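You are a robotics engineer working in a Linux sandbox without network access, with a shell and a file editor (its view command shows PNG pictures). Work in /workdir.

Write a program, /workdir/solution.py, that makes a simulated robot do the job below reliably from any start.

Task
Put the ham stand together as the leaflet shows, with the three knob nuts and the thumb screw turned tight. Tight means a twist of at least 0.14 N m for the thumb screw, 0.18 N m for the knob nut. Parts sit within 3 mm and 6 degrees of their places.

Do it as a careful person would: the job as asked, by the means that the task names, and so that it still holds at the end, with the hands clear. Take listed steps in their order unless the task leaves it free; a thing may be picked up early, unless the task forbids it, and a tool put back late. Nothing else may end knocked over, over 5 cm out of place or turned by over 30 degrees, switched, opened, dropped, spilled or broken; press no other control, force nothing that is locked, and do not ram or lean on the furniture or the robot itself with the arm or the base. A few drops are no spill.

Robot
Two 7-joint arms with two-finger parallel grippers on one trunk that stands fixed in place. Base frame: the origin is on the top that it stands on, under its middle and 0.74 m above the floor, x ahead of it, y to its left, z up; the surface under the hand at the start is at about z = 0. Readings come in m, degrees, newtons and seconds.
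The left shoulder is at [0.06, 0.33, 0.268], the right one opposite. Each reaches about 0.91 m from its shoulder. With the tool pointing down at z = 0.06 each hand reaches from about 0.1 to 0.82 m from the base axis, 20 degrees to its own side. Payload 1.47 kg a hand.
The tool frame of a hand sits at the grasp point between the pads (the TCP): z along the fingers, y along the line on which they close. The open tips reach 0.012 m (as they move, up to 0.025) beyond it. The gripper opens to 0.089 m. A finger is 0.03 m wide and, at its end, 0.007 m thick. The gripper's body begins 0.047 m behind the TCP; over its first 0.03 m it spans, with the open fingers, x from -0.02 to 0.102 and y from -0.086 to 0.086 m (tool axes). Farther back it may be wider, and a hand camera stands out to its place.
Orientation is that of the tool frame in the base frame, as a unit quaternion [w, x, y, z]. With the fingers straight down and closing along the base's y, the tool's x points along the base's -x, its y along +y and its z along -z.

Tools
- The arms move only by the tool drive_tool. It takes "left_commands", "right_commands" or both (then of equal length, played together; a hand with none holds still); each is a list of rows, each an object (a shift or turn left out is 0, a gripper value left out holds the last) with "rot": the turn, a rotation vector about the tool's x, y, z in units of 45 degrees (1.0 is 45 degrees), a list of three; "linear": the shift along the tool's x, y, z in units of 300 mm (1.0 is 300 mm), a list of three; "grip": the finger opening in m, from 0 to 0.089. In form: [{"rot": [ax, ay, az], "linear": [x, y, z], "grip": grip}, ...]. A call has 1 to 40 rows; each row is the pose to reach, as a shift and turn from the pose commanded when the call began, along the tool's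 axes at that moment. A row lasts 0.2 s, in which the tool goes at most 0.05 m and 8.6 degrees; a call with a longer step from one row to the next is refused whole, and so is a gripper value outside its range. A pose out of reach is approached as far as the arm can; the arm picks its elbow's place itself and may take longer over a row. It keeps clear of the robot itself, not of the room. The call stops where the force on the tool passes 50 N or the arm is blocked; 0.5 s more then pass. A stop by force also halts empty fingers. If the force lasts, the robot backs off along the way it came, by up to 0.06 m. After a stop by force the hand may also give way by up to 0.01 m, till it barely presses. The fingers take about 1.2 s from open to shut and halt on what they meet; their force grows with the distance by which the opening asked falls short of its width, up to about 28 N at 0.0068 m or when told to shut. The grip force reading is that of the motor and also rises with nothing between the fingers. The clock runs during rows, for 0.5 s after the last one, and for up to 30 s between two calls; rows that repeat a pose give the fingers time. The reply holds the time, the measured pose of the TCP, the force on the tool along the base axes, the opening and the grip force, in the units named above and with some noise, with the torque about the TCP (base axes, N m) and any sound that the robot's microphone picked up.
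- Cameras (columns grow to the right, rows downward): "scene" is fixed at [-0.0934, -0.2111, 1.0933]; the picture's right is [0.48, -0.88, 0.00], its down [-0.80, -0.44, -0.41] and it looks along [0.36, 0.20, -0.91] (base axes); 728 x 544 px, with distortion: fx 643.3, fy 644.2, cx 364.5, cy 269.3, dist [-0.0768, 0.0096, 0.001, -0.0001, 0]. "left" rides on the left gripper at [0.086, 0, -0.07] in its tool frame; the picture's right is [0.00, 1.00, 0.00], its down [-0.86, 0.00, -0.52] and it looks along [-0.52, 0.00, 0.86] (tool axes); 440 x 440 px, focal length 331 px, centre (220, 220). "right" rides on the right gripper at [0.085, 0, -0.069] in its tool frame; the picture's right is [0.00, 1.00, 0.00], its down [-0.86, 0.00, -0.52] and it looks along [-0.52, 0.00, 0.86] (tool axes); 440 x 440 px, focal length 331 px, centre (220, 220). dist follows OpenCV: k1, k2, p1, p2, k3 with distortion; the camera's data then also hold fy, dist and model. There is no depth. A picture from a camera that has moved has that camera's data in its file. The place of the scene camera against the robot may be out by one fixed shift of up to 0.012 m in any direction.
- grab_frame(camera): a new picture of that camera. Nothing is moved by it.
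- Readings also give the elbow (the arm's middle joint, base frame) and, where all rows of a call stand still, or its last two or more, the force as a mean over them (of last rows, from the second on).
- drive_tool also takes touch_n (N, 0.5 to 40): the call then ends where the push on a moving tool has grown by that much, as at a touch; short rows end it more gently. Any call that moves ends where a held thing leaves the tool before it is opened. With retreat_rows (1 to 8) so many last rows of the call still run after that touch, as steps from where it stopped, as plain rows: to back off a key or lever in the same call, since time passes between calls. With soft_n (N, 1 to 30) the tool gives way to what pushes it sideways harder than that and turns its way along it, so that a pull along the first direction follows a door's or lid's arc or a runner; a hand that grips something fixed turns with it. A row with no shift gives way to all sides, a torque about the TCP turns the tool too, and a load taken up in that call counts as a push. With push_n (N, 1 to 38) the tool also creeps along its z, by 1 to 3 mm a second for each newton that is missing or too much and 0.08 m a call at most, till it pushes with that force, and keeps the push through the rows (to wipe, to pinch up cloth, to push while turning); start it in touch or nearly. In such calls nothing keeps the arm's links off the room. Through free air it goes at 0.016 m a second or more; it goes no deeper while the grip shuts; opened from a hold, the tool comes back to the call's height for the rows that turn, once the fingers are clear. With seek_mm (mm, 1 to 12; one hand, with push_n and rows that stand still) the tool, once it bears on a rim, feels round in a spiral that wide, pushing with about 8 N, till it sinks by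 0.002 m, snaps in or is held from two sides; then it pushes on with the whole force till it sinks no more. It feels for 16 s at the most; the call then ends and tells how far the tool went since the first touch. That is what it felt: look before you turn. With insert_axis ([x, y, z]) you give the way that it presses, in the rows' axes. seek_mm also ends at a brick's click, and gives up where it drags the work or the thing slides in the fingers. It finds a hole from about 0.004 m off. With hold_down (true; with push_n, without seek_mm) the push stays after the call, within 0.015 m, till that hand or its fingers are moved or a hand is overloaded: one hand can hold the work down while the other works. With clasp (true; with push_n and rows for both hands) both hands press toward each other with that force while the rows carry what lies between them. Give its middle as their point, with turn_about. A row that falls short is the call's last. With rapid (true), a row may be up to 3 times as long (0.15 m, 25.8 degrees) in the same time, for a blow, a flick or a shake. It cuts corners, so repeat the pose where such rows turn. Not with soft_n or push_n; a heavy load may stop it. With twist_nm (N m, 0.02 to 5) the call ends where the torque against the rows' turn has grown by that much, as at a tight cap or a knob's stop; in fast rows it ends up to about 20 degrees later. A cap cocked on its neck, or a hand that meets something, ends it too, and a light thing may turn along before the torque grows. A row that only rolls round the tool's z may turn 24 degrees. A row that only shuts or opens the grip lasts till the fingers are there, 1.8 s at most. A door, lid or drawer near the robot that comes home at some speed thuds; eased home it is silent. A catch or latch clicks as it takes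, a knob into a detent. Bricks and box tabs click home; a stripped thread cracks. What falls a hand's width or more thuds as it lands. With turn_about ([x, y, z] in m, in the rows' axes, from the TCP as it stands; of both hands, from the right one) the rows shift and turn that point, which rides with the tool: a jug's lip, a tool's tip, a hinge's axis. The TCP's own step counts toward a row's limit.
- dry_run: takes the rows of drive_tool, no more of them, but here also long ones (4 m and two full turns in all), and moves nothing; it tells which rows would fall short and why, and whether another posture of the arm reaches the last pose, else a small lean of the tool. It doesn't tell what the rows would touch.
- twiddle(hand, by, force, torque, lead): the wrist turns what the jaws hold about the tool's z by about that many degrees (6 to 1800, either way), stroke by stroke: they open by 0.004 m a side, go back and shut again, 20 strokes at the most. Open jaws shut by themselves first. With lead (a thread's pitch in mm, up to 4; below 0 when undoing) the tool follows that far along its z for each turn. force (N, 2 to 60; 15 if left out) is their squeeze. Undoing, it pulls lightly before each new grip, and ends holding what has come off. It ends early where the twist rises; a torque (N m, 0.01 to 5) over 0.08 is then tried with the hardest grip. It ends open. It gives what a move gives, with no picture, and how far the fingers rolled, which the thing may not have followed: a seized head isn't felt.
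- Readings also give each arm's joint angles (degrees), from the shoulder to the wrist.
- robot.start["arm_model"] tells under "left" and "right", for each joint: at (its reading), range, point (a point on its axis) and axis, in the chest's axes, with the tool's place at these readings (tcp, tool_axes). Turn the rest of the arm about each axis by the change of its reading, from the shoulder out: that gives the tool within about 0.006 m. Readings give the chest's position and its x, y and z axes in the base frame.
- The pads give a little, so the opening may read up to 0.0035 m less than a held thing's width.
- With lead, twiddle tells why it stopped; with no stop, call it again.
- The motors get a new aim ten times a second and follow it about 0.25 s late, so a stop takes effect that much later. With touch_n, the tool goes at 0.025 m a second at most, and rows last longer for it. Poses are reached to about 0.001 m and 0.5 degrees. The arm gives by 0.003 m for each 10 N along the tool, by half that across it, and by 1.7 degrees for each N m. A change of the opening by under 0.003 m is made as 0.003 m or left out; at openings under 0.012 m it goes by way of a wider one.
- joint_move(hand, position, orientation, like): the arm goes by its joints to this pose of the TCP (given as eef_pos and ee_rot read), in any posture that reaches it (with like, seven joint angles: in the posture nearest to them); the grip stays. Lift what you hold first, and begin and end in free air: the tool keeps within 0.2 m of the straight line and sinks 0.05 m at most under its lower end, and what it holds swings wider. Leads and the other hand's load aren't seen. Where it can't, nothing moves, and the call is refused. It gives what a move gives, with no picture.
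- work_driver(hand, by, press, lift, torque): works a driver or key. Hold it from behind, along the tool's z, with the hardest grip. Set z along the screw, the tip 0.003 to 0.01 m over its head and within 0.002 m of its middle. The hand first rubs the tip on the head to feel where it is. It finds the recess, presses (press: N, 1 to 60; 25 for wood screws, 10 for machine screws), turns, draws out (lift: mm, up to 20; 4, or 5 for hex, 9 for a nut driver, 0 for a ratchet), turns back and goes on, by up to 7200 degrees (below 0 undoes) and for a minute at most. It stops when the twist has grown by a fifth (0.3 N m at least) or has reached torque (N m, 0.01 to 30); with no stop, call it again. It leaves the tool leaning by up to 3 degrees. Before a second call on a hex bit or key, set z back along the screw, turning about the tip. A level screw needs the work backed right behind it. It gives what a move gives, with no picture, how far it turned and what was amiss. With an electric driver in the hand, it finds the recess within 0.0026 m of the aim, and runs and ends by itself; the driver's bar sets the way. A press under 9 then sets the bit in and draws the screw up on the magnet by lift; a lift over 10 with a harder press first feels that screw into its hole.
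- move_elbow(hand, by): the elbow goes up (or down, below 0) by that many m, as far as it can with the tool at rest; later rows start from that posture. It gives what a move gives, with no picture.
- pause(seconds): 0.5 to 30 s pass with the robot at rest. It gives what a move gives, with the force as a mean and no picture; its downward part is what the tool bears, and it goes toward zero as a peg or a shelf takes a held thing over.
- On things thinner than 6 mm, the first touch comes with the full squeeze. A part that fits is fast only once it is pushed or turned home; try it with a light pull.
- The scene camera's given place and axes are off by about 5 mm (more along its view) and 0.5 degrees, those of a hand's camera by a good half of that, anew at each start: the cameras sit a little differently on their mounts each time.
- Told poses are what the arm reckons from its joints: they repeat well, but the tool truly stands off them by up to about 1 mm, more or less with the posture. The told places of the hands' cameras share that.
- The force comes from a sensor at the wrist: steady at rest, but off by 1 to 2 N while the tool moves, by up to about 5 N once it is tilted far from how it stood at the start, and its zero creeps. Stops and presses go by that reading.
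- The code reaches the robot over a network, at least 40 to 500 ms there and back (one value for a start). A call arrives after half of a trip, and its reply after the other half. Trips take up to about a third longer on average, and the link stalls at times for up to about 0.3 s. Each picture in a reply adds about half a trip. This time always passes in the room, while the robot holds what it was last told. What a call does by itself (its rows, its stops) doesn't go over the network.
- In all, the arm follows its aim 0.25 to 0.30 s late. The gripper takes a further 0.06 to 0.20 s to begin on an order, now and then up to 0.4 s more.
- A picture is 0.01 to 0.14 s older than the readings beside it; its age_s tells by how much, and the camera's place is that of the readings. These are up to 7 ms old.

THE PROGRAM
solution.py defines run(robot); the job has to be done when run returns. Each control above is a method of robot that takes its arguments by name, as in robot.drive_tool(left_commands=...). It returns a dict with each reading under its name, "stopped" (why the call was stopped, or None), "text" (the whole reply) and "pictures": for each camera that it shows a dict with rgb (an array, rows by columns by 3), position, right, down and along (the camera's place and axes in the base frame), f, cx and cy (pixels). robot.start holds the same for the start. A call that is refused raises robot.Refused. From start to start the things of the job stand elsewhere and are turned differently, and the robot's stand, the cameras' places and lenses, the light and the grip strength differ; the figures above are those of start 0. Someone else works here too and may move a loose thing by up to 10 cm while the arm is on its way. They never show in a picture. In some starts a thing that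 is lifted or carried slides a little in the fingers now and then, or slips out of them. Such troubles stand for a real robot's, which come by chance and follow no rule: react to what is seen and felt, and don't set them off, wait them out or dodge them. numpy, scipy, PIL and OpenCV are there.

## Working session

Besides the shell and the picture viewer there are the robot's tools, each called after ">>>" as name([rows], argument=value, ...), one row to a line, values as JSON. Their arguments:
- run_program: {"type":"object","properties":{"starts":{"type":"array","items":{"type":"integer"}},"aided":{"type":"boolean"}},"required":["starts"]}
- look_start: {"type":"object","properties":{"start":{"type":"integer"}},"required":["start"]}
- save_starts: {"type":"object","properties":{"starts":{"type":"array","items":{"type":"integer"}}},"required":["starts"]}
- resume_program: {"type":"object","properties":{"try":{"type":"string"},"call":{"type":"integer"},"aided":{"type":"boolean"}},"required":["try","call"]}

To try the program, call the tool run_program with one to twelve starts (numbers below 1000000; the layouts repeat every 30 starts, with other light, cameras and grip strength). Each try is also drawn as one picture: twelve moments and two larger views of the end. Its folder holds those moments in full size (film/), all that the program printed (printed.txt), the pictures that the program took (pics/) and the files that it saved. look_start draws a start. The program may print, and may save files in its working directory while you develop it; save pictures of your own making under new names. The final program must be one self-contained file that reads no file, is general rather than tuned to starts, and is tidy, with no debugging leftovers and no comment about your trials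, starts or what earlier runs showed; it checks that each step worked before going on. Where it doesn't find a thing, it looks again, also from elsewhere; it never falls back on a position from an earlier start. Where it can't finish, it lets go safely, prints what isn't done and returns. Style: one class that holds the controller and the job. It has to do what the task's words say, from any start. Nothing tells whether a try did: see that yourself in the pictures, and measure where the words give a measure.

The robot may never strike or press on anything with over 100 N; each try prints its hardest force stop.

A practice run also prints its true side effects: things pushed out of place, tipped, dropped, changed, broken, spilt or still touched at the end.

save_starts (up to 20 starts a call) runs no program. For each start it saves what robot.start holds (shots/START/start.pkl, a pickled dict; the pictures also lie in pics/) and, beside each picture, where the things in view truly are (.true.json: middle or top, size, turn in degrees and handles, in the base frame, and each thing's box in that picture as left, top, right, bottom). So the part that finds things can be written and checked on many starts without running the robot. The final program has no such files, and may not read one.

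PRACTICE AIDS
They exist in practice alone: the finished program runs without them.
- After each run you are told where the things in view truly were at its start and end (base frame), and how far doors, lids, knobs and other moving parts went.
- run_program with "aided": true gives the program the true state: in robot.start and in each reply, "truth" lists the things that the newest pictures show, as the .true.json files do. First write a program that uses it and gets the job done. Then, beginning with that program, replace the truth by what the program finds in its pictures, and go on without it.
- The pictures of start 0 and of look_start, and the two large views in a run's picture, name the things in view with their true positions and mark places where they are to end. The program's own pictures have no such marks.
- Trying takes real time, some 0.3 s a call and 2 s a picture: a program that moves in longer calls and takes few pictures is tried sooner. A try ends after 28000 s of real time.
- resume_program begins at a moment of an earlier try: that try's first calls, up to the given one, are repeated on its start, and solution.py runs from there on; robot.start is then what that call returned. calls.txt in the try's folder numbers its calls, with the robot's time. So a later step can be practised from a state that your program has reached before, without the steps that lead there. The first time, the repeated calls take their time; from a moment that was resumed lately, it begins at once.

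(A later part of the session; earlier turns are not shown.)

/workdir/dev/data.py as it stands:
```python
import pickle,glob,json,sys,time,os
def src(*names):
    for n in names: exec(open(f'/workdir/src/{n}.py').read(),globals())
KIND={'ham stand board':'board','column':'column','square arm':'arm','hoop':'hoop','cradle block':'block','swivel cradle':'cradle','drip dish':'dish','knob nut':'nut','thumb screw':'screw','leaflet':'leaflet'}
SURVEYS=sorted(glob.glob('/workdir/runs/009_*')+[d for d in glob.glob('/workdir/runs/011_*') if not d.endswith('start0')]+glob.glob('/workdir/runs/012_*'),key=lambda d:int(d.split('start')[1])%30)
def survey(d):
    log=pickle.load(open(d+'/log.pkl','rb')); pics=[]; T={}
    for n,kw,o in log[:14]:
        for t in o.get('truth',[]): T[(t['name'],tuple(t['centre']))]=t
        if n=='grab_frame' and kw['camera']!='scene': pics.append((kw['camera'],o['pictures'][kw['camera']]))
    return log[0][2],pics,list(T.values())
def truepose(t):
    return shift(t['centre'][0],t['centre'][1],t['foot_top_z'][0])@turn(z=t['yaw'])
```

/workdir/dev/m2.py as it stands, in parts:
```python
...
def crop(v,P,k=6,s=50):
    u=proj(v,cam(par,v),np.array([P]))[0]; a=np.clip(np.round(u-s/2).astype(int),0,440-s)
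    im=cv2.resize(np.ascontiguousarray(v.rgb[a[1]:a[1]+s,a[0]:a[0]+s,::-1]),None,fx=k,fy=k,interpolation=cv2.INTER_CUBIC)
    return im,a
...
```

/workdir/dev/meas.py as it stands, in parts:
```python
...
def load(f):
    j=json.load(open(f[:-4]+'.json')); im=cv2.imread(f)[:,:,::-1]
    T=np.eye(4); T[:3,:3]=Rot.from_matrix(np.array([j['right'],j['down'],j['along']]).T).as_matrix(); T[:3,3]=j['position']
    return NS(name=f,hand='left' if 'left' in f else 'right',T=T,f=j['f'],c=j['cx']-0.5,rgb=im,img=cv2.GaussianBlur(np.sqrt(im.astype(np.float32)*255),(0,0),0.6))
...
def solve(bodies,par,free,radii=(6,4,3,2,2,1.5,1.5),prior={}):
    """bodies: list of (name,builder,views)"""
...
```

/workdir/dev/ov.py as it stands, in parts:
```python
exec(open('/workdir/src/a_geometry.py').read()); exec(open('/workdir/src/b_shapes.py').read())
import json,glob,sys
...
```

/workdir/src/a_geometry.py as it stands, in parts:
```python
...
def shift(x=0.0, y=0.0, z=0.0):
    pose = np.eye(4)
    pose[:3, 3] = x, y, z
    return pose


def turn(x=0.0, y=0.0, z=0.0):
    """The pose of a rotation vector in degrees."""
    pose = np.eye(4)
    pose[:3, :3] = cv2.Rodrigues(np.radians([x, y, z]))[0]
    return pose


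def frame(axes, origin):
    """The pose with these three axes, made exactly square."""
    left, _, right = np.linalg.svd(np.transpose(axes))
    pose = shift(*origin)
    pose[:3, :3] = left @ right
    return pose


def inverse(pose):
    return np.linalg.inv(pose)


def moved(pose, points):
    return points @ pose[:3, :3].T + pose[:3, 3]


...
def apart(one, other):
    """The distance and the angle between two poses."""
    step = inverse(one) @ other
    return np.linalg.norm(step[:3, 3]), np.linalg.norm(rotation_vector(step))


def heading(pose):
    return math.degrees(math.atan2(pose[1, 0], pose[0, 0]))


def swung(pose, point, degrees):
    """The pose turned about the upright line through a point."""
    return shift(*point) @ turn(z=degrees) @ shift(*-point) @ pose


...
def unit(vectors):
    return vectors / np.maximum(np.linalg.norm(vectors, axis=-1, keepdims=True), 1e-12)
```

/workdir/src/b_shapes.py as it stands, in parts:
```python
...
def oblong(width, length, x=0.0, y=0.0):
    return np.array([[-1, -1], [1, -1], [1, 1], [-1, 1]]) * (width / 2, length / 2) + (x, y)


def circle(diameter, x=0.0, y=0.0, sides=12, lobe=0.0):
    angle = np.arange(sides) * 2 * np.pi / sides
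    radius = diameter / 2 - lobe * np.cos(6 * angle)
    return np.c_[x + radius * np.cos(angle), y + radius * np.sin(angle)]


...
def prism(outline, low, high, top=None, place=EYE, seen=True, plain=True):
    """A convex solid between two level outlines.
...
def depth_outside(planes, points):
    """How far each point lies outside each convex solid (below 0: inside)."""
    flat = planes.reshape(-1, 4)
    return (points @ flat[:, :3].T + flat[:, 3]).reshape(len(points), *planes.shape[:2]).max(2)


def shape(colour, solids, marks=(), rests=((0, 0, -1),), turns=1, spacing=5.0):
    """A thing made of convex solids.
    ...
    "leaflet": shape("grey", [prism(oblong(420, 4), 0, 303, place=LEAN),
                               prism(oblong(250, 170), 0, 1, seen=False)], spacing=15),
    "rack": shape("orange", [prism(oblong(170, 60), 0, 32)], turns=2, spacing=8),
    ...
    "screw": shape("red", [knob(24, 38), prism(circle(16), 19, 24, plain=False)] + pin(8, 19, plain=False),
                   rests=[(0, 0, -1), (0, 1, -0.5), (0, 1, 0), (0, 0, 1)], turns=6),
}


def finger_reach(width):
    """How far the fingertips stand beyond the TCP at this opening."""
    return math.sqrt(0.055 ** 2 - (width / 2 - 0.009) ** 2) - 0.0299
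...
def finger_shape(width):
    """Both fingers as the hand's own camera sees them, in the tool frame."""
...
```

View /workdir/tmp/a.png

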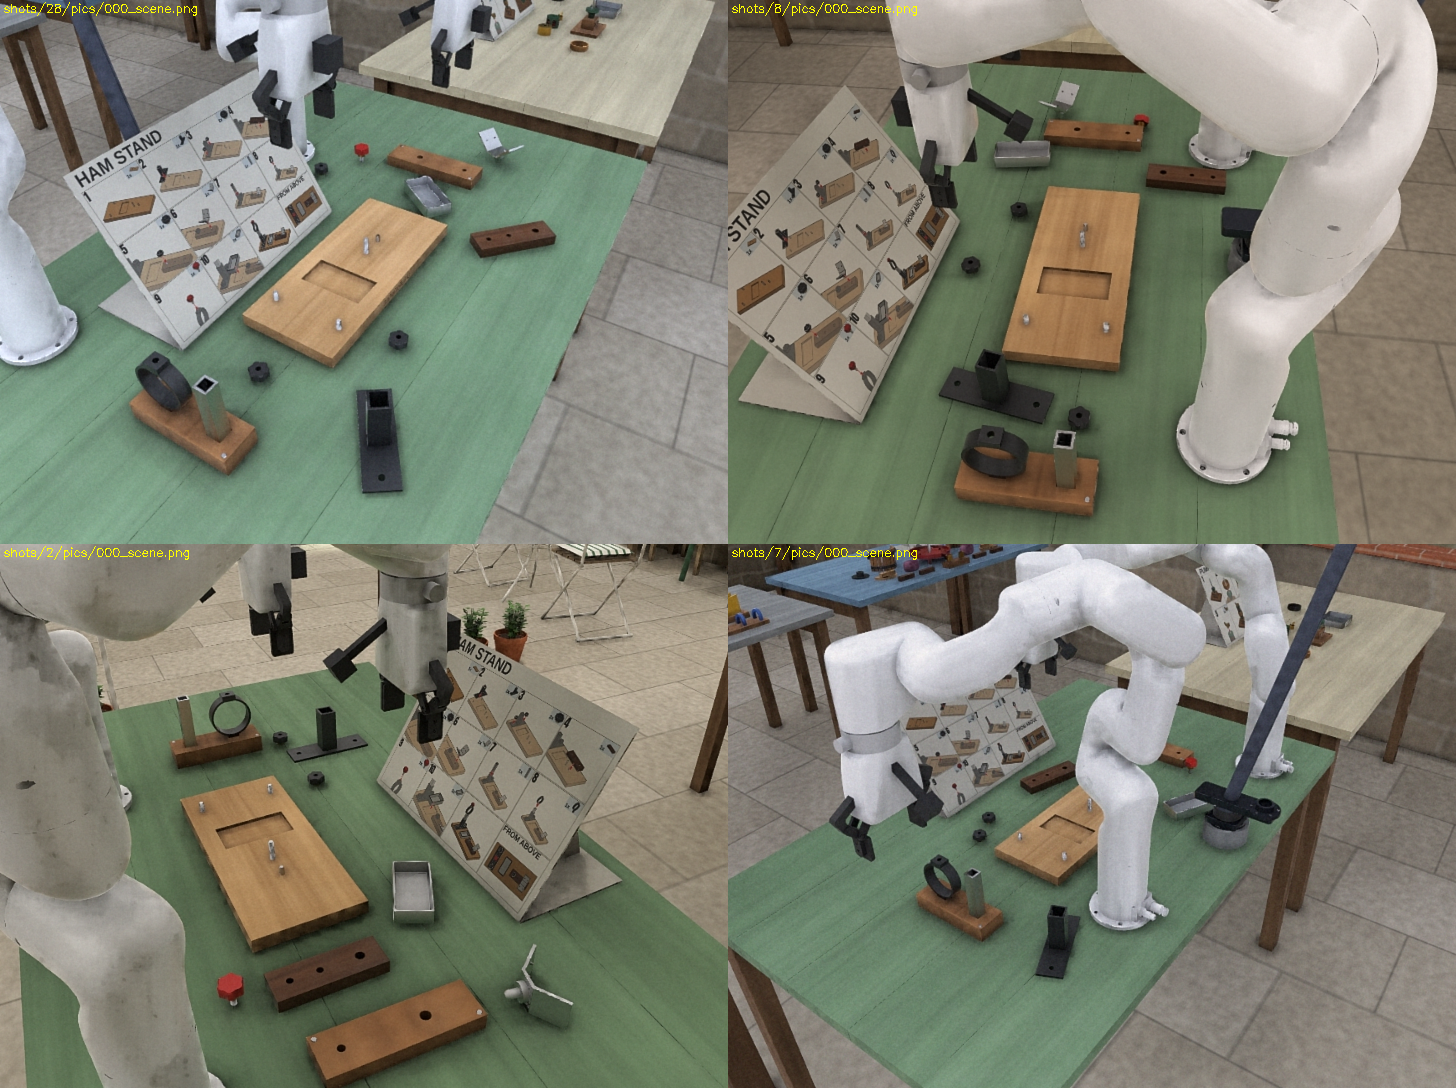

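```bash
cd /workdir; cat > dev/c6.py <<'E'
exec(open('/workdir/dev/data.py').read()); src('a_geometry','b_shapes')
pole=shape("black",[prism(circle(96),0,85),prism(oblong(165,60,-28),85,120),prism(circle(36,-15),120,700,circle(36,-200))])
base=shape("grey",[prism(circle(130),0,15),prism(circle(100),15,330)])
def draw(p,items,k=1):
    C=frame([p['right'],p['down'],p['along']],p['position']); im=cv2.resize(p['rgb'][:,:,::-1].copy(),None,fx=k,fy=k)
    K=np.array([[p['f'],0,p['cx']],[0,p.get('fy',p['f']),p['cy']],[0,0,1]])
    for S,X in items:
        for a,b in zip(S.ends[:-1],S.ends[1:]):
            q=moved(inverse(C)@X,S.rings[a:b])
            if q[:,2].min()<0.05 or np.abs(q[:,:2]/q[:,2:]).max()>1.3: continue
            u=cv2.projectPoints(q,np.zeros(3),np.zeros(3),K,np.array(p.get('dist',[0]*5),float))[0][:,0]*k
            cv2.polylines(im,[np.round(u*16).astype(np.int32)],True,(255,0,255),1,cv2.LINE_AA,4)
    return im
ims=[]
for i in (7,2,8,28):
    p=pickle.load(open(f'/workdir/shots/{i}/start.pkl','rb'))['pictures']['scene']; T=json.load(open(f'/workdir/shots/{i}/pics/000_scene.true.json'))
    T=T if isinstance(T,list) else T['things']
    t=[t for t in T if t['name']=='leaflet'][0]
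    ims.append(draw(p,[(pole,EYE),(base,shift(.06,.33)),(base,shift(.06,-.33)),(SHAPES['leaflet'],truepose(t))]))
a=np.vstack([np.hstack(ims[:2]),np.hstack(ims[2:])])
ims=[]
for j,k in ((3,6),(3,1),(1,6),(1,1)):
    st,pics,T=survey(SURVEYS[j]); t=[t for t in T if t['name']=='leaflet'][0]
    ims.append(cv2.resize(draw(pics[k][1],[(pole,EYE),(base,shift(.06,.33)),(base,shift(.06,-.33)),(SHAPES['leaflet'],truepose(t))]),(364,364)))
cv2.imwrite('/workdir/tmp/a.png',np.vstack([a,np.hstack(ims)]))
E
python3 dev/c6.py
```

```text
(no output)
```

View /workdir/tmp/a.png

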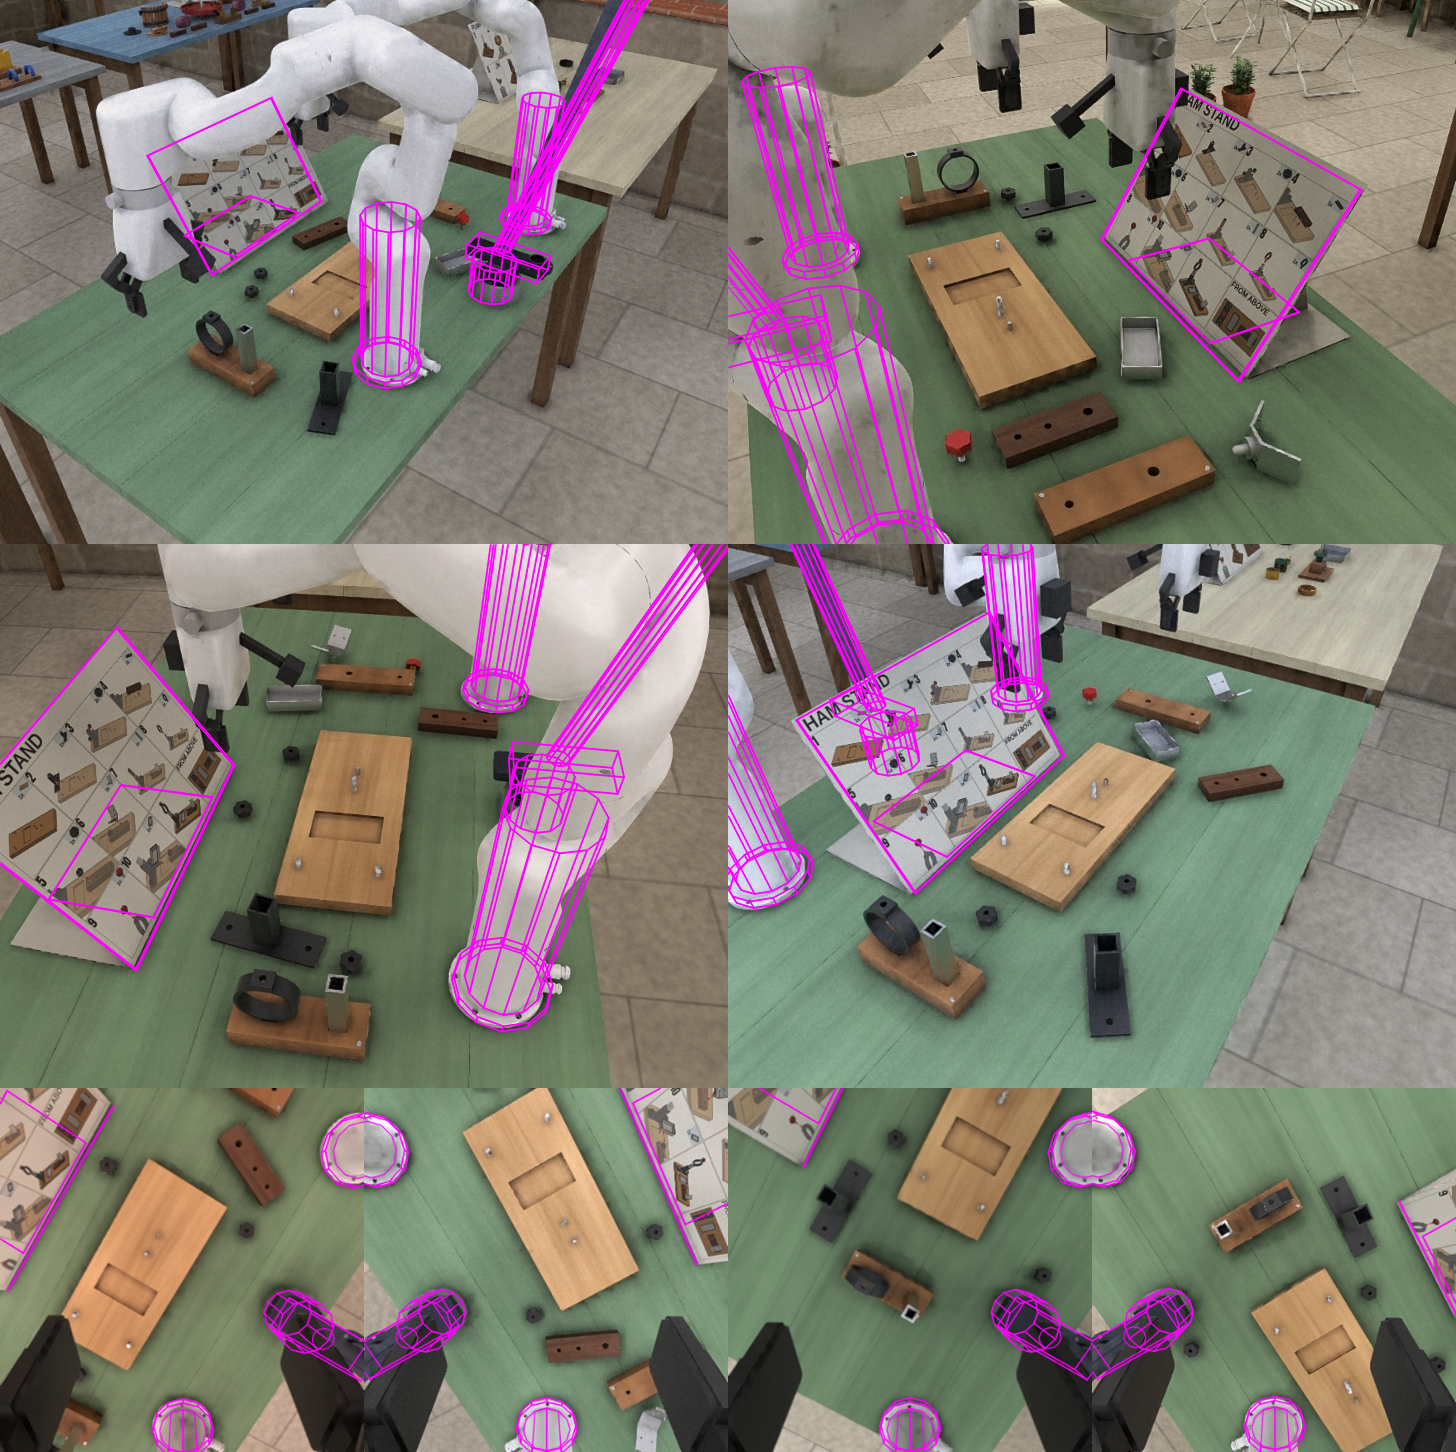

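```bash
cd /workdir; python3 - <<'E'
s=open('src/b_shapes.py').read()
s=s.replace('''prism(oblong(250, 170), 0, 1, seen=False)], spacing=15),''','''prism(oblong(420, 190), 0, 1, seen=False)], spacing=15),''')
s=s.replace('''                   rests=[(0, 0, -1), (0, 1, -0.5), (0, 1, 0), (0, 0, 1)], turns=6),
''','''                   rests=[(0, 0, -1), (0, 1, -0.5), (0, 1, 0), (0, 0, 1)], turns=6),
    "pole": shape("black", [prism(circle(96), 0, 85), prism(oblong(175, 60, -23), 85, 120),
                            prism(circle(40, -15), 120, 900, circle(40, -230))], spacing=50),
    "mount": shape("grey", [prism(circle(132), 0, 15), prism(circle(100), 15, 250),
                            prism(oblong(50, 60, -65), 15, 60)], spacing=50),
''')
open('src/b_shapes.py','w').write(s)
E
cat > src/c_vision.py <<'E'
# ----------------------------------------------------------------------------------------- seeing

# Log red / green, log blue / green and a range of log brightness, all against the table's green.
PALETTE = (("green", 0.0, 0.0, -0.9, 0.5), ("black", 0.19, 0.24, -4.0, -0.45), ("black", 0.08, 0.08, -4.0, -1.15),
           ("grey", 0.21, 0.21, -0.25, 2.0), ("wood", 0.43, -0.09, 0.05, 1.0), ("orange", 0.51, -0.1, -1.5, -0.15),
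           ("brown", 0.51, 0.03, -1.5, -0.35), ("red", 0.85, 0.2, -1.5, 0.5))
ALIKE = {"mirror": {"grey": 1.0}, "grey": {"grey": 1.0, "wood": 0.6, "orange": 0.6, "brown": 0.6, "black": 0.6},
         "wood": {"wood": 1.0, "orange": 0.6}, "orange": {"orange": 1.0, "wood": 0.7, "brown": 0.7},
         "brown": {"brown": 1.0, "orange": 0.8}, "black": {"black": 1.0}, "red": {"red": 1.0}}
CELL = 0.004  # of the map of the table
CORNER = np.array([-0.2, -1.0])
CELLS = (275, 500)


def spread(x, y, z, about_x, about_y, about_z):
    """How unsure a pose is, from millimetres and degrees."""
    return np.r_[np.array([x, y, z]) * MM, np.radians([about_x, about_y, about_z])]


def log_light(rgb):
    return np.log(cv2.GaussianBlur(rgb.astype(np.float32), (0, 0), 0.8) + 5)


def table_light(views):
    """The log colour of the table, which is the greenest fifth of these views."""
    light = np.vstack([log_light(view.rgb).reshape(-1, 3)[::7] for view in views])
    green = light @ (-1, 2, -1)
    return np.median(light[green > np.percentile(green, 80)], 0)


def colour_shares(view):
    """For each colour of the palette, how likely each pixel has it."""
    light = log_light(view.rgb) - view.camera.table
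    red, blue, bright = np.minimum(light[..., 0] - light[..., 1], 0.85), light[..., 2] - light[..., 1], light.mean(2)
    misfits = np.array([((red - a) ** 2 + (blue - b) ** 2) / 0.06 ** 2 + (bright - np.clip(bright, low, high)) ** 2 / 0.1 ** 2
                        for _, a, b, low, high in PALETTE])
    odds = np.exp((misfits.min(0) - misfits) / 2)
    shares = {}
    for (colour, *_), share in zip(PALETTE, odds / odds.sum(0)):
        shares[colour] = shares.get(colour, 0) + share
    return shares


def eye_pose(view):
    return view.told @ view.camera.error


def projected(view, points):
    """The pixels of these points, and their depths."""
    seen = moved(inverse(eye_pose(view)), points)
    return seen[..., :2] / np.maximum(seen[..., 2:], 0.01) * view.focal + view.centre, seen[..., 2]


def flattened(view, picture, corner, cell, size, height):
    """A picture of this view laid onto the level plane at a height; columns run along x, rows along y."""
    plane = inverse(eye_pose(view)) @ [[cell, 0, corner[0]], [0, cell, corner[1]], [0, 0, height], [0, 0, 1]]
    lens = np.array([[view.focal, 0, view.centre[0]], [0, view.focal, view.centre[1]], [0, 0, 1]])
    flat = cv2.warpPerspective(picture, lens @ plane[:3], size, flags=cv2.INTER_LINEAR | cv2.WARP_INVERSE_MAP)
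    flat[plane[2, 0] * np.arange(size[0]) + plane[2, 1] * np.arange(size[1])[:, None] + plane[2, 2] < 0.01] = 0
    return flat


def silhouette(view, things, margin):
    """The pixels that these things cover."""
    mask = np.zeros(view.rgb.shape[:2], np.uint8)
    for thing in things:
        for corners in thing.shape.solids:
            pixels, depth = projected(view, moved(thing.pose, corners))
            if depth.min() > 0:
                cv2.fillConvexPoly(mask, cv2.convexHull(np.round(pixels).astype(np.int32)), 1)
    return cv2.dilate(mask, np.ones((2 * margin + 1,) * 2)) > 0


def table_map(views):
    """Which cells of the map show the bare table in these views."""
    green = sum(flattened(view, view.colours["green"], CORNER, CELL, CELLS, 0.0) > 0.7 for view in views)
    return cv2.morphologyEx((green > 0).astype(np.uint8), cv2.MORPH_OPEN, np.ones((7, 7)))


def table_outline(bare):
    """The convex outline of the table, from the large patches of its map."""
    _, labels, stats, _ = cv2.connectedComponentsWithStats(bare)
    large = 1 + np.flatnonzero(stats[1:, cv2.CC_STAT_AREA] > 0.1 * stats[1:, cv2.CC_STAT_AREA].max())
    return cv2.convexHull(cv2.findNonZero(np.isin(labels, large).astype(np.uint8)))[:, 0] * CELL + CORNER


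def evidence(view, colour, known, outline):
    """For each pixel: what it says for a thing of this colour, what it says just beside one, and whether it counts."""
    eye = eye_pose(view)
    rows, columns = np.indices(view.rgb.shape[:2])
    rays = np.dstack([columns - view.centre[0], rows - view.centre[1], np.full(rows.shape, view.focal)]) @ eye[:3, :3].T
    ground = (eye[:2, 3] + rays[..., :2] * eye[2, 3] / np.maximum(-rays[..., 2:], 1e-3) - CORNER) / CELL
    table = cv2.fillConvexPoly(np.zeros(CELLS[::-1], np.uint8), np.round((outline - CORNER) / CELL).astype(np.int32), 1)
    counts = cv2.remap(table, ground.astype(np.float32), None, cv2.INTER_NEAREST) > 0
    bearers = [thing for thing in known if thing.kind in ("board", "rack", "tray")]
    counts &= ~silhouette(view, [thing for thing in known if thing.kind not in ("board", "rack", "tray")] + [view.fingers], 2)
    own = sum(share * view.colours[name] for name, share in ALIKE[colour].items())
    bare = view.colours["green"]
    for thing in bearers:
        wooden = silhouette(view, [thing], 2) * sum(view.colours[name] for name in ("wood", "orange", "brown"))
        if colour == "brown" and thing.kind == "board":
            wooden = wooden * (1 - view.colours["brown"])
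        own, bare = own * (1 - wooden), np.maximum(bare, wooden)
    return (np.dstack([1.3 * own - 0.7 * bare - 0.3, -own, np.ones(own.shape)]) * counts[..., None]).astype(np.float32)


def likely_spots(model, views, clues, count):
    """The spots of the table where the views agree best on the colour of this thing."""
    maps = sum(flattened(view, clue, CORNER, CELL, CELLS, min(model.middle[2], 0.02)) for view, clue in zip(views, clues))
    own = cv2.GaussianBlur(-maps[..., 1] / np.maximum(maps[..., 2], 1), (0, 0), 0.3 * model.radius / CELL)
    rows, columns = np.nonzero((own == cv2.dilate(own, np.ones((7, 7)))) & (own > 0.015))
    best = np.argsort(-own[rows, columns])[:count]
    return np.c_[columns[best], rows[best]] * CELL + CORNER


def painted(model, pose, eye, corner, cell, size, height):
    """The thing as the eye sees it against a level plane: 2 where its colour shows, 1 where another may."""
    points = moved(pose, model.rings) - eye
    flat = eye[:2] + points[:, :2] * (eye[2] - height) / np.maximum(-points[:, 2:], 0.01)
    pixels = np.round((flat - corner) / cell * 8).astype(np.int32)
    sights, normals = moved(pose, model.centres) - eye, model.normals @ pose[:3, :3].T
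    facing = (unit(sights) * normals).sum(1)
    plain = model.plain
    if model.colour == "mirror":
        plain = unit(sights)[:, 2] - 2 * facing * normals[:, 2] > -0.3
    picture = np.zeros((size, size), np.uint8)
    for face in np.argsort(-np.linalg.norm(sights, axis=1)):
        if facing[face] < 0:
            cv2.fillPoly(picture, [pixels[model.ends[face]:model.ends[face + 1]]], 1 + int(plain[face]), shift=3)
    return picture


def matched(model, poses, span, views, clues):
    """The one of these poses, shifted by up to span, whose picture agrees best with the views.

    gain is the area that it explains; share is that over the area which the views show of it.
    """
    centre = moved(poses[0], model.middle)
    cell = max(1.2 * MM, model.radius / 24)
    half, play = round(1.45 * model.radius / cell) + 4, round(span / cell)
    corner = centre[:2] - half * cell
    flats = [flattened(view, clue, corner - play * cell, cell, (2 * (half + play) + 1,) * 2, centre[2])
             for view, clue in zip(views, clues)]
    used = np.argsort([-flat[..., 2].mean() for flat in flats])[:4]
    best = Record(pose=poses[0], gain=0.0, share=0.0)
    for pose in poses:
        total, bodies = 0.0, []
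        for k in used:
            picture = painted(model, pose, eye_pose(views[k])[:3, 3], corner, cell, 2 * half + 1, centre[2])
            beside = (cv2.dilate(picture, np.ones((9, 9))) > 0) & (cv2.dilate(picture, np.ones((3, 3))) == 0)
            bodies.append(picture == 2)
            total = total + cv2.matchTemplate(flats[k][..., :2], np.dstack([bodies[-1], beside]).astype(np.float32),
                                              cv2.TM_CCORR)
        _, gain, _, (column, row) = cv2.minMaxLoc(total)
        if gain * cell ** 2 > best.gain:
            shown = sum((flats[k][row:, column:, 2][:len(body), :len(body)] * body).sum() for k, body in zip(used, bodies))
            best = Record(pose=shift((column - play) * cell, (row - play) * cell) @ pose, gain=gain * cell ** 2,
                          share=gain / max(shown, 0.6 * bodies[0].sum(), 1))
    return best


def resting_matches(model, spot, floor, views, clues):
    """For each way that the thing can rest, the best match near a spot."""
    found = []
    for way, rest in enumerate(model.rests):
        yaws = np.arange(0, 360 / (model.turns if way == 0 else 1), 15)
        match = matched(model, [shift(*spot, floor) @ turn(z=yaw) @ rest for yaw in yaws],
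                        0.015 + 0.6 * model.radius, views, clues)
        middle = moved(match.pose, model.middle)
        found.append(matched(model, [swung(match.pose, middle, yaw) for yaw in range(-10, 11, 2)],
                             0.004 + 0.15 * model.radius, views, clues))
    return found


def hidden(points, eye, things):
    """Which points have one of the things between them and the eye."""
    covered = np.zeros(len(points), bool)
    sights = unit(points - eye)
    for thing in things:
        offset = moved(thing.pose, thing.shape.middle) - eye
        near = np.flatnonzero(np.linalg.norm(np.cross(sights, offset), axis=1) < thing.shape.radius)
        planes = thing.shape.planes
        local = inverse(thing.pose)
        start = moved(local, points[near]) @ planes[..., :3].transpose(0, 2, 1) + planes[:, None, :, 3] + 0.3 * MM
        end = (planes[..., :3] @ moved(local, eye) + planes[..., 3] + 0.3 * MM)[:, None]
        crossing = start / np.where(start == end, 1e-12, start - end)
        enter = np.where(start > 0, np.where(end > 0, 2, crossing), 0).max(2)
        leave = np.where(end > 0, crossing, 1).min(2)
        covered[near] |= (enter < leave).any(0)
    return covered


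def edge_samples(view, thing, others, reach):
    """The thing's edges that this view should show, each with the edges that lie across it in the picture."""
    eye = eye_pose(view)
    edges = thing.shape.edges
    sights = moved(inverse(thing.pose), eye[:3, 3]) - edges[:, :3]
    one, other = (sights * edges[:, 6:9]).sum(1) > 0, (sights * edges[:, 9:12]).sum(1) > 0
    points = moved(thing.pose, edges[:, :3])
    pixels, depth = projected(view, points)
    shown = np.where(edges[:, 13] > 0, one ^ other, one | other) & (depth > 0.02)
    shown &= ((pixels > 3) & (pixels < np.array(view.rgb.shape[1::-1]) - 4)).all(1)
    shown[shown] = ~hidden(points[shown], eye[:3, 3], [thing, *others])
    if not shown.any():
        return None
    edges, points, pixels, depth, contour = edges[shown], points[shown], pixels[shown], depth[shown], (one ^ other)[shown]
    slopes = (view.focal * eye[:3, :2].T - (pixels - view.centre)[..., None] * eye[:3, 2]) / depth[:, None, None]
    along = (slopes @ (edges[:, 3:6] @ thing.pose[:3, :3].T)[..., None])[..., 0]
    across = unit(along)[:, ::-1] * (-1, 1)
    offsets = np.arange(-reach - 1, reach + 1.1, 0.5)
    line = pixels[:, None] + offsets[:, None] * across[:, None]
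    profile = sum(cv2.remap(view.smooth, (line + step * unit(along)[:, None]).astype(np.float32), None, cv2.INTER_CUBIC,
                            borderMode=cv2.BORDER_REPLICATE) for step in (-1.5, 0, 1.5)) / 3
    change = np.linalg.norm(profile[:, 2:] - profile[:, :-2], axis=2)
    before, peak, after = change[:, :-2], change[:, 1:-1], change[:, 2:]
    strength = np.where((peak > before) & (peak >= after), peak ** 2 / (peak ** 2 + view.faint ** 2), 0)
    places = offsets[2:-2] + 0.25 * np.clip((after - before) / np.maximum(2 * peak - before - after, 1e-6), -2, 2)
    best = np.argsort(-strength, axis=1)[:, :3 + reach // 3]
    return Record(points=points, slopes=(across[:, None] @ slopes)[:, 0], contour=contour,
                  lengths=np.linalg.norm(along, axis=1) * edges[:, 12],
                  places=np.take_along_axis(places, best, 1), strengths=np.take_along_axis(strength, best, 1))


def joined(samples):
    return Record(**{name: np.concatenate([vars(sample)[name] for sample in samples]) for name in vars(samples[0])})


def levers(samples, pivot):
    """How far each sample moves across its edge, in pixels, for a small shift and turn of this frame."""
    return np.hstack([samples.slopes @ pivot[:3, :3], np.cross(samples.points - pivot[:3, 3], samples.slopes) @ pivot[:3, :3]])


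def stepped(step):
    return shift(*step[:3]) @ turn(*np.degrees(step[3:]))


def best_step(samples, lever, unsure, step, starts, widths):
    """The step, out from these starts, that lays the samples best on the picture's edges without straying far."""
    weights = samples.lengths * np.where(samples.contour, 0.25, 0.15)
    every = np.arange(len(weights))
    limit = math.ceil(np.abs(samples.places).max() + 2 * widths[0])
    offsets = np.arange(-limit, limit + 0.1, 0.25)
    for width in widths:
        pulls = samples.strengths[:, None] * np.exp(-0.5 * ((offsets[:, None] - samples.places[:, None]) / width) ** 2)
        aims, pulls = np.take_along_axis(samples.places, pulls.argmax(2), 1), pulls.max(2) * weights[:, None]
        for repeat in range(4):
            cells = np.clip(np.round(((starts - step) @ lever.T + limit) * 4).astype(int), 0, len(offsets) - 1)
            merit = pulls[every, cells].sum(1) - 0.5 * ((starts / unsure) ** 2).sum(1)
            kept = np.argsort(-merit)[:40]
            starts, cells = starts[kept], cells[kept]
            if repeat < 3:
                pulled = lever.T * (pulls[every, cells] / width ** 2)[:, None]
                starts = np.linalg.solve(pulled @ lever + np.diag(unsure ** -2),
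                                         pulled @ (aims[every, cells] + lever @ step)[..., None])[..., 0]
    return starts[0]


def fitted(thing, views, others, unsure, pivot=None):
    """The thing's pose by its edges. unsure is along and about the pivot's axes: upright ones at its foot if none.

    support is the share of its edges that the pictures show there, length how many pixels of them are in view.
    """
    if pivot is None:
        pivot = shift(*moved(thing.pose, thing.shape.middle)[:2], moved(thing.pose, thing.shape.corners)[:, 2].min())
    trial = Record(shape=thing.shape, pose=thing.pose, support=0.0, length=0.0, gain=0.0)
    nearest = min(np.linalg.norm(moved(thing.pose, thing.shape.middle) - view.told[:3, 3]) for view in views)
    stray = (unsure[:3].max() + 0.5 * unsure[3:].max() * thing.shape.radius) * views[0].focal / nearest
    step, chance = np.zeros(6), np.random.default_rng(0)
    for reach, count in ((int(np.clip(2.5 * stray, 4, 45)), 1500), (6, 1), (3, 1), (3, 0)):
        samples = [edge_samples(view, trial, [*others, view.fingers][:len(others) + (thing is not view.fingers)], reach)
                   for view in views]
        if not any(samples):
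            return trial
        samples = joined([sample for sample in samples if sample])
        if count:
            starts = step + chance.normal(size=(count, 6)) * unsure * np.linspace(0, 1.4, count)[:, None]
            step = best_step(samples, levers(samples, pivot @ shift(*step[:3])), unsure, step, starts,
                             np.geomspace(max(reach / 6, 1.0), 0.8, 2 + reach // 15))
            trial.pose = pivot @ stepped(step) @ inverse(pivot) @ thing.pose
    weights = samples.lengths * np.where(samples.contour, 1.0, 0.6)
    trial.length = weights.sum()
    trial.gain = weights @ (samples.strengths * np.exp(-0.5 * samples.places ** 2)).max(1)
    trial.support = trial.gain / trial.length
    return trial


def calibrate(views, things):
    """Finds how each camera really sits on its hand, from its fingers and from things that several views show."""
    cameras = list({id(view.camera): view.camera for view in views}.values())
    unsure = np.concatenate([spread(3, 3, 3, 0.4, 0.4, 0.4)] * len(cameras) + [spread(5, 5, 0.3, 0.1, 0.1, 2)] * len(things))
    for reach in (10, 6, 4, 3):
        parts, rows = [], []
        for view in views:
            for k, thing in enumerate([*things, view.fingers]):
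                samples = edge_samples(view, thing, [other for other in [*things, view.fingers] if other is not thing], reach)
                if samples:
                    lever = np.zeros((len(samples.points), len(unsure) // 6 + 1, 6))
                    lever[:, [camera is view.camera for camera in cameras].index(True)] = -levers(samples, eye_pose(view))
                    lever[:, len(cameras) + k] = levers(samples, thing.pose)
                    parts.append(samples)
                    rows.append(lever[:, :-1].reshape(len(lever), -1))
        none = np.zeros(len(unsure))
        steps = best_step(joined(parts), np.vstack(rows), unsure, none, none[None], (reach / 2.5, reach / 4)).reshape(-1, 6)
        for camera, step in zip(cameras, steps):
            camera.error = camera.error @ stepped(step)
        for thing, step in zip(things, steps[len(cameras):]):
            thing.pose = thing.pose @ stepped(step)


def new_view(picture, camera, tool, width):
    """A hand camera's picture, with the fingers that it shows."""
    smooth = cv2.GaussianBlur(np.sqrt(picture["rgb"].astype(np.float32) * 255), (0, 0), 0.6)
    return Record(rgb=picture["rgb"], smooth=smooth, faint=4.0, camera=camera, focal=picture["f"],
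                  told=frame([picture["right"], picture["down"], picture["along"]], picture["position"]),
                  centre=np.array([picture["cx"], picture["cy"]]) - 0.5,
                  fingers=Record(kind="fingers", shape=finger_shape(round(width, 4)), pose=tool))
E
cat >> dev/data.py <<'E'
def quatpose(p,q): 
    T=shift(*p); T[:3,:3]=Rotation.from_quat(list(q[1:])+list(q[:1])).as_matrix(); return T
def views_of(d,upto=14):
    log=pickle.load(open(d+'/log.pkl','rb')); cams={h:Record(error=np.eye(4),table=None) for h in HANDS}; V=[]; T={}
    for i,(n,kw,o) in enumerate(log[:upto]):
        if 'left_eef_pos' in o: last=o
        for t in o.get('truth',[]): T[(t['name'],tuple(t['centre']))]=t
        if n=='grab_frame' and kw['camera']!='scene':
            h=kw['camera']; v=new_view(o['pictures'][h],cams[h],quatpose(last[h+'_eef_pos'],last[h+'_ee_rot']),last[h+'_width']); v.hand=h; v.call=i; v.truth=o.get('truth'); V.append(v)
    for h in HANDS:
        if any(v.hand==h for v in V): cams[h].table=table_light([v for v in V if v.hand==h][:8])
    for v in V: v.colours=colour_shares(v)
    return V,cams,list(T.values())
def overlay(v,things,k=2,crop=None,gamma=True):
    im=v.rgb[:,:,::-1]; im=(np.sqrt(im/255.)*255).astype(np.uint8) if gamma else im.copy()
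    im=cv2.resize(im,None,fx=k,fy=k,interpolation=cv2.INTER_CUBIC)
    for t in things:
        s=edge_samples(v,t,[o for o in things+[v.fingers] if o is not t],3)
        if s:
            for q in projected(v,s.points)[0]: cv2.circle(im,tuple(np.round(((q+.5)*k-.5)*16).astype(int)),14,(255,0,255),-1,cv2.LINE_AA,4)
    if crop is not None:
        c=np.clip(projected(v,crop[0])[0],crop[1]/2,440-crop[1]/2); a=((c-crop[1]/2)*k).astype(int); im=im[a[1]:a[1]+crop[1]*k,a[0]:a[0]+crop[1]*k]
    return im
def tile(ims,cols,out='/workdir/tmp/a.png'):
    ims=list(ims)+[ims[0]*0]*(-len(ims)%cols)
    cv2.imwrite(out,np.vstack([np.hstack(ims[i:i+cols]) for i in range(0,len(ims),cols)]))
E
cat > dev/v1.py <<'E'
exec(open('/workdir/dev/data.py').read()); src('a_geometry','b_shapes','c_vision')
cols=dict(green=(0,160,0),black=(0,0,0),grey=(230,230,230),wood=(120,220,250),orange=(0,120,255),brown=(30,40,110),red=(0,0,255))
ims=[]
for j,k in ((3,2),(2,5),(5,4),(9,5)):
    V,cams,T=views_of(SURVEYS[j]); v=V[k]
    ims+=[v.rgb[:,:,::-1],sum(v.colours[c][...,None]*cols[c] for c in cols).astype(np.uint8)]
tile(ims,4)
E
python3 dev/v1.py
```

```text
(no output)
```

View /workdir/tmp/a.png

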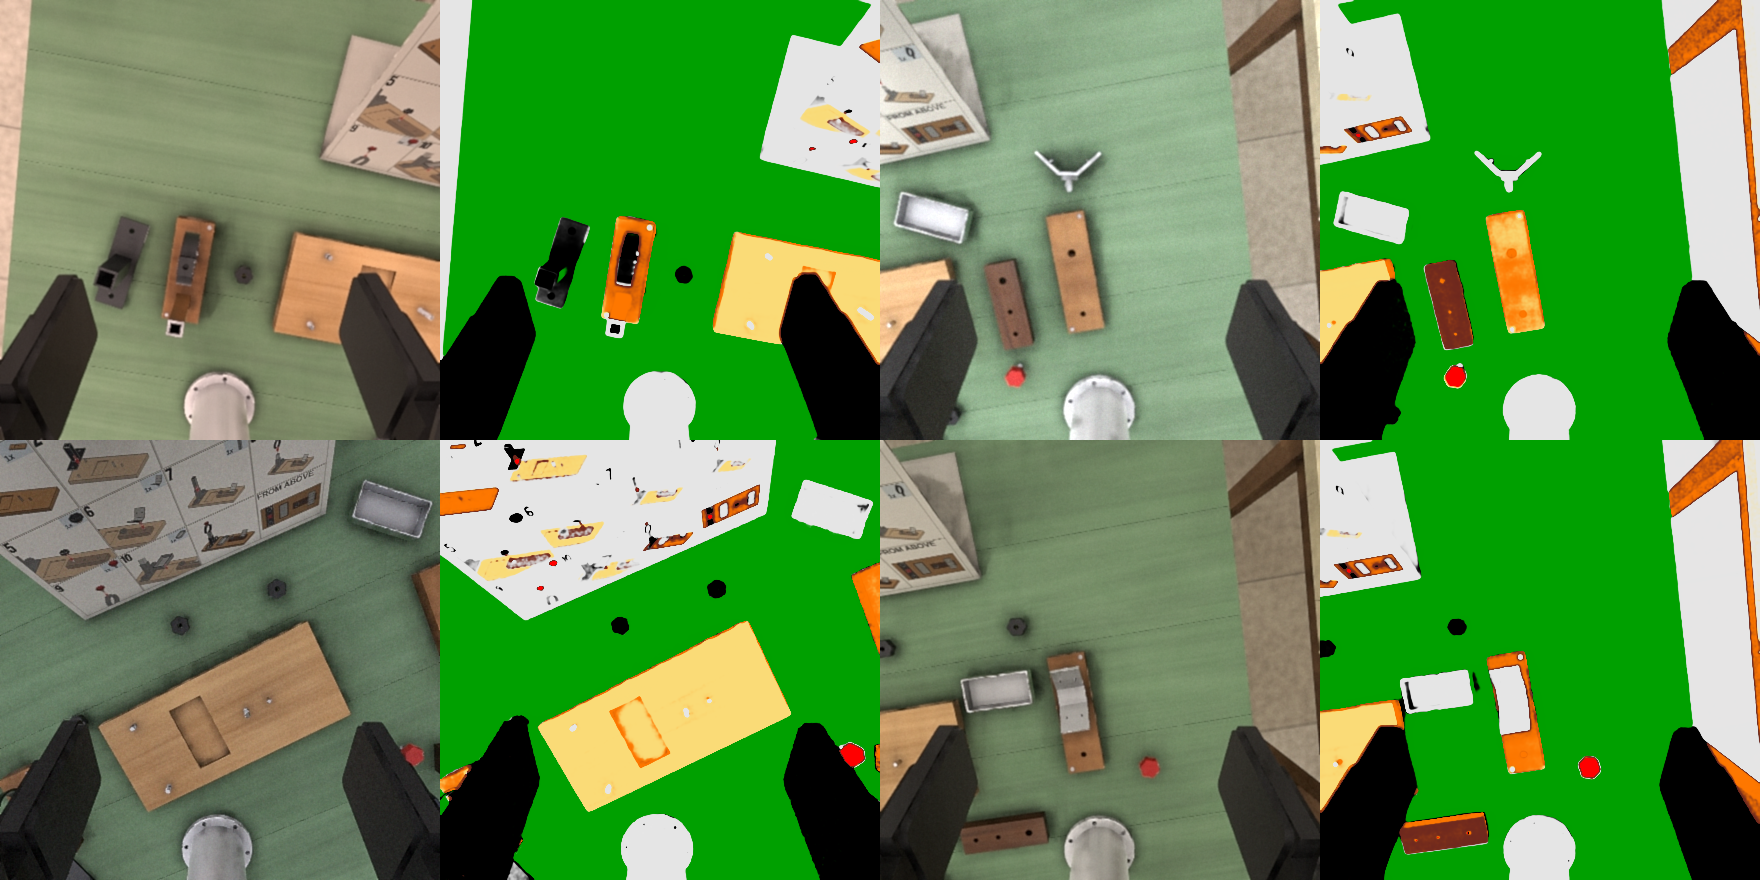

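```bash
cd /workdir; cat >> src/c_vision.py <<'E'


def floor_at(spot, known):
    """The height of what would bear a loose thing at this spot."""
    for thing in known:
        if thing.kind == "board" and depth_outside(thing.shape.planes, moved(inverse(thing.pose), np.array([[*spot, 0.01]]))).min() < 0:
            return 0.026
    return 0.0


def searched(kind, views, known, outline):
    """The best match for a thing of this kind among what the known things leave unexplained, or None."""
    model = SHAPES[kind]
    clues = [evidence(view, model.colour, known, outline) for view in views]
    matches = [match for spot in likely_spots(model, views, clues, 4)
               for match in resting_matches(model, spot, floor_at(spot, known), views, clues) if match.share > 0.15]
    matches.sort(key=lambda match: -match.share)
    found = []
    for match in matches[:3]:
        for flip in (0, 180)[:1 + (kind in ("board", "block", "tray"))]:
            guess = Record(shape=model, pose=swung(match.pose, moved(match.pose, model.middle), flip))
            loose = 3 + 30 * model.radius
            fit = fitted(guess, views, known, spread(loose, loose, 1.5, 1, 1, 4))
            found.append(Record(kind=kind, shape=model, pose=fit.pose, share=match.share, support=fit.support, length=fit.length))
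    found.sort(key=lambda thing: -thing.share - thing.support)
    return found
E
cat > dev/v2.py <<'E'
exec(open('/workdir/dev/data.py').read()); src('a_geometry','b_shapes','c_vision')
def err(t,T):
    best=None
    for q in T:
        if KIND[q['name']]!=t.kind: continue
        m=moved(t.pose,t.shape.middle); d=(m[:2]-q['centre'][:2])*1000; p=360/t.shape.turns; a=(heading(t.pose)-q['yaw']+p/2)%p-p/2
        tilt=math.degrees(math.acos(min(1,t.pose[2,2])))
        if best is None or np.hypot(*d)<best[0]: best=(np.hypot(*d),a,tilt-q['tilt'],(moved(t.pose,t.shape.corners)[:,2].min()-q['foot_top_z'][0])*1000)
    return best
if __name__=='__main__':
  for j in eval(sys.argv[1]):
    V,cams,T=views_of(SURVEYS[j]); t0=time.time()
    known=[Record(kind='pole',shape=SHAPES['pole'],pose=EYE)]+[Record(kind='mount',shape=SHAPES['mount'],pose=shift(.06,y)) for y in(.33,-.33)]
    outline=table_outline(table_map(V)); line=[]
    for kind in 'board leaflet rack tray column block dish cradle screw nut nut nut nut'.split():
        t1=time.time(); F=searched(kind,V,known,outline)
        if not F: line.append(kind+' none'); continue
        t=F[0]; known.append(t); e=err(t,T)
        alt=[f for f in F if np.linalg.norm(moved(f.pose,f.shape.middle)-moved(t.pose,t.shape.middle))>0.02 or abs(f.pose[2,2]-t.pose[2,2])>0.2 or (kind in('board','block','tray') and apart(f.pose,t.pose)[1]>90)]
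        line.append(f"{kind[:3]} {t.share:.2f}/{t.support:.2f}"+(f"[{alt[0].share:.2f}/{alt[0].support:.2f}]" if alt else '')+(f" e{e[0]:.1f},{e[1]:.0f}°,t{e[2]:.0f}" if e else ''))
        if kind=='rack':
            opts=[]
            for flip in (0,180):
                r=t.pose@turn(z=flip); pair=[Record(kind=k,shape=SHAPES[k],pose=r@shift(x,0,z)@turn(z=-90)) for k,x,z in(('arm',-.05,.004),('hoop',.035,.006))]
                fits=[fitted(p,V,known,spread(3,3,1,1,1,3)) for p in pair]
                for p,f in zip(pair,fits): p.pose=f.pose; p.support=f.support
                opts.append(pair)
            opts.sort(key=lambda o:-sum(p.support for p in o)); known+=opts[0]
            line.append(' '.join(f'{p.kind} {p.support:.2f}[{q.support:.2f}] e{err(p,T)[0]:.1f}' for p,q in zip(*opts)))
    print(int(SURVEYS[j].split('start')[1])%30,f'{time.time()-t0:.0f}s',' | '.join(line),flush=True)
    pickle.dump([(t.kind,t.pose) for t in known],open(f'/workdir/tmp/known{j}.pkl','wb'))
E
python3 dev/v2.py '[0,2]'
```

```text
0 20s boa 0.86/0.71[0.86/0.62] e2.3,-0°,t0 | lea 0.85/0.80 e1.4,-0°,t1 | rac 0.58/0.78[0.56/0.51] | arm 0.84[0.46] e2.6 hoop 0.82[0.43] e3.0 | tra 0.66/0.82[0.66/0.79] | col 0.65/0.74[0.21/0.35] e2.1,-1°,t0 | blo 0.69/0.77[0.69/0.74] e1.2,-0°,t0 | dis 0.87/0.77[0.87/0.75] e1.3,0°,t1 | cra 0.79/0.83[0.65/0.54] e0.4,1°,t0 | scr 0.79/0.55[0.70/0.60] e11.8,-1°,t62 | nut 0.55/0.73[0.65/0.53] e2.7,-1°,t0 | nut 0.53/0.59[0.42/0.62] e5.6,-24°,t90 | nut 0.42/0.62[0.44/0.55] e1.6,-3°,t0 | nut none
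2 20s boa 0.92/0.75[0.92/0.66] e0.3,-0°,t1 | lea 0.90/0.79 e2.2,0°,t0 | rac 0.64/0.70[0.57/0.76] | arm 0.29[0.25] e765.8 hoop 0.26[0.27] e758.1 | tra 0.39/0.59[0.39/0.59] | col 0.58/0.80[0.24/0.39] e1.9,-0°,t0 | blo 0.77/0.71[0.77/0.69] e1.2,0°,t0 | dis 0.97/0.73[0.93/0.70] e1.1,0°,t176 | cra 0.91/0.78 e0.4,-30°,t0 | scr 0.82/0.74[0.62/0.42] e0.5,4°,t0 | nut 0.62/0.61[0.68/0.53] e2.3,-21°,t90 | nut 0.58/0.76[0.68/0.53] e1.5,-1°,t0 | nut 0.50/0.70[0.61/0.58] e0.3,10°,t0 | nut none
```

```bash
cd /workdir; cat > dev/v3.py <<'E'
exec(open('/workdir/dev/data.py').read()); src('a_geometry','b_shapes','c_vision')
ims=[]
for j,k in ((2,1),(8,1),(10,0)):
    V,cams,T=views_of(SURVEYS[j]); v=V[k]
    f=fitted(v.fingers,[v],[],spread(3,3,3,.01,.01,.01),v.fingers.pose); print(f.support,f.length,(inverse(v.fingers.pose)@f.pose)[:3,3]*1000); v.fingers.pose=f.pose
    im=overlay(v,[v.fingers],5); ims+=[im[1300:1900,150:600],im[1300:1900,1600:2050]]
V,cams,T=views_of('/workdir/runs/010_start9',100); v=V[0]
f=fitted(v.fingers,[v],[],spread(3,3,3,.01,.01,.01),v.fingers.pose); print(f.support,f.length,(inverse(v.fingers.pose)@f.pose)[:3,3]*1000); v.fingers.pose=f.pose
im=overlay(v,[v.fingers],5); ims+=[im[1100:1700,650:1100],im[1100:1700,1100:1550]]
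tile(ims,4)
E
python3 dev/v3.py
```

```text
0.6240802078584344 802.4588680169556 [ 2.34051087  1.17885618 -2.89364407]
0.6003692526505495 856.609690533782 [ 1.86736214 -1.19627825 -0.03343802]
0.5518371631991514 810.2969750197349 [-1.94907505  0.57959341 -1.3904093 ]
0.5464119413206584 809.667817671016 [ 0.13355293  2.39680071 -1.40004588]
```

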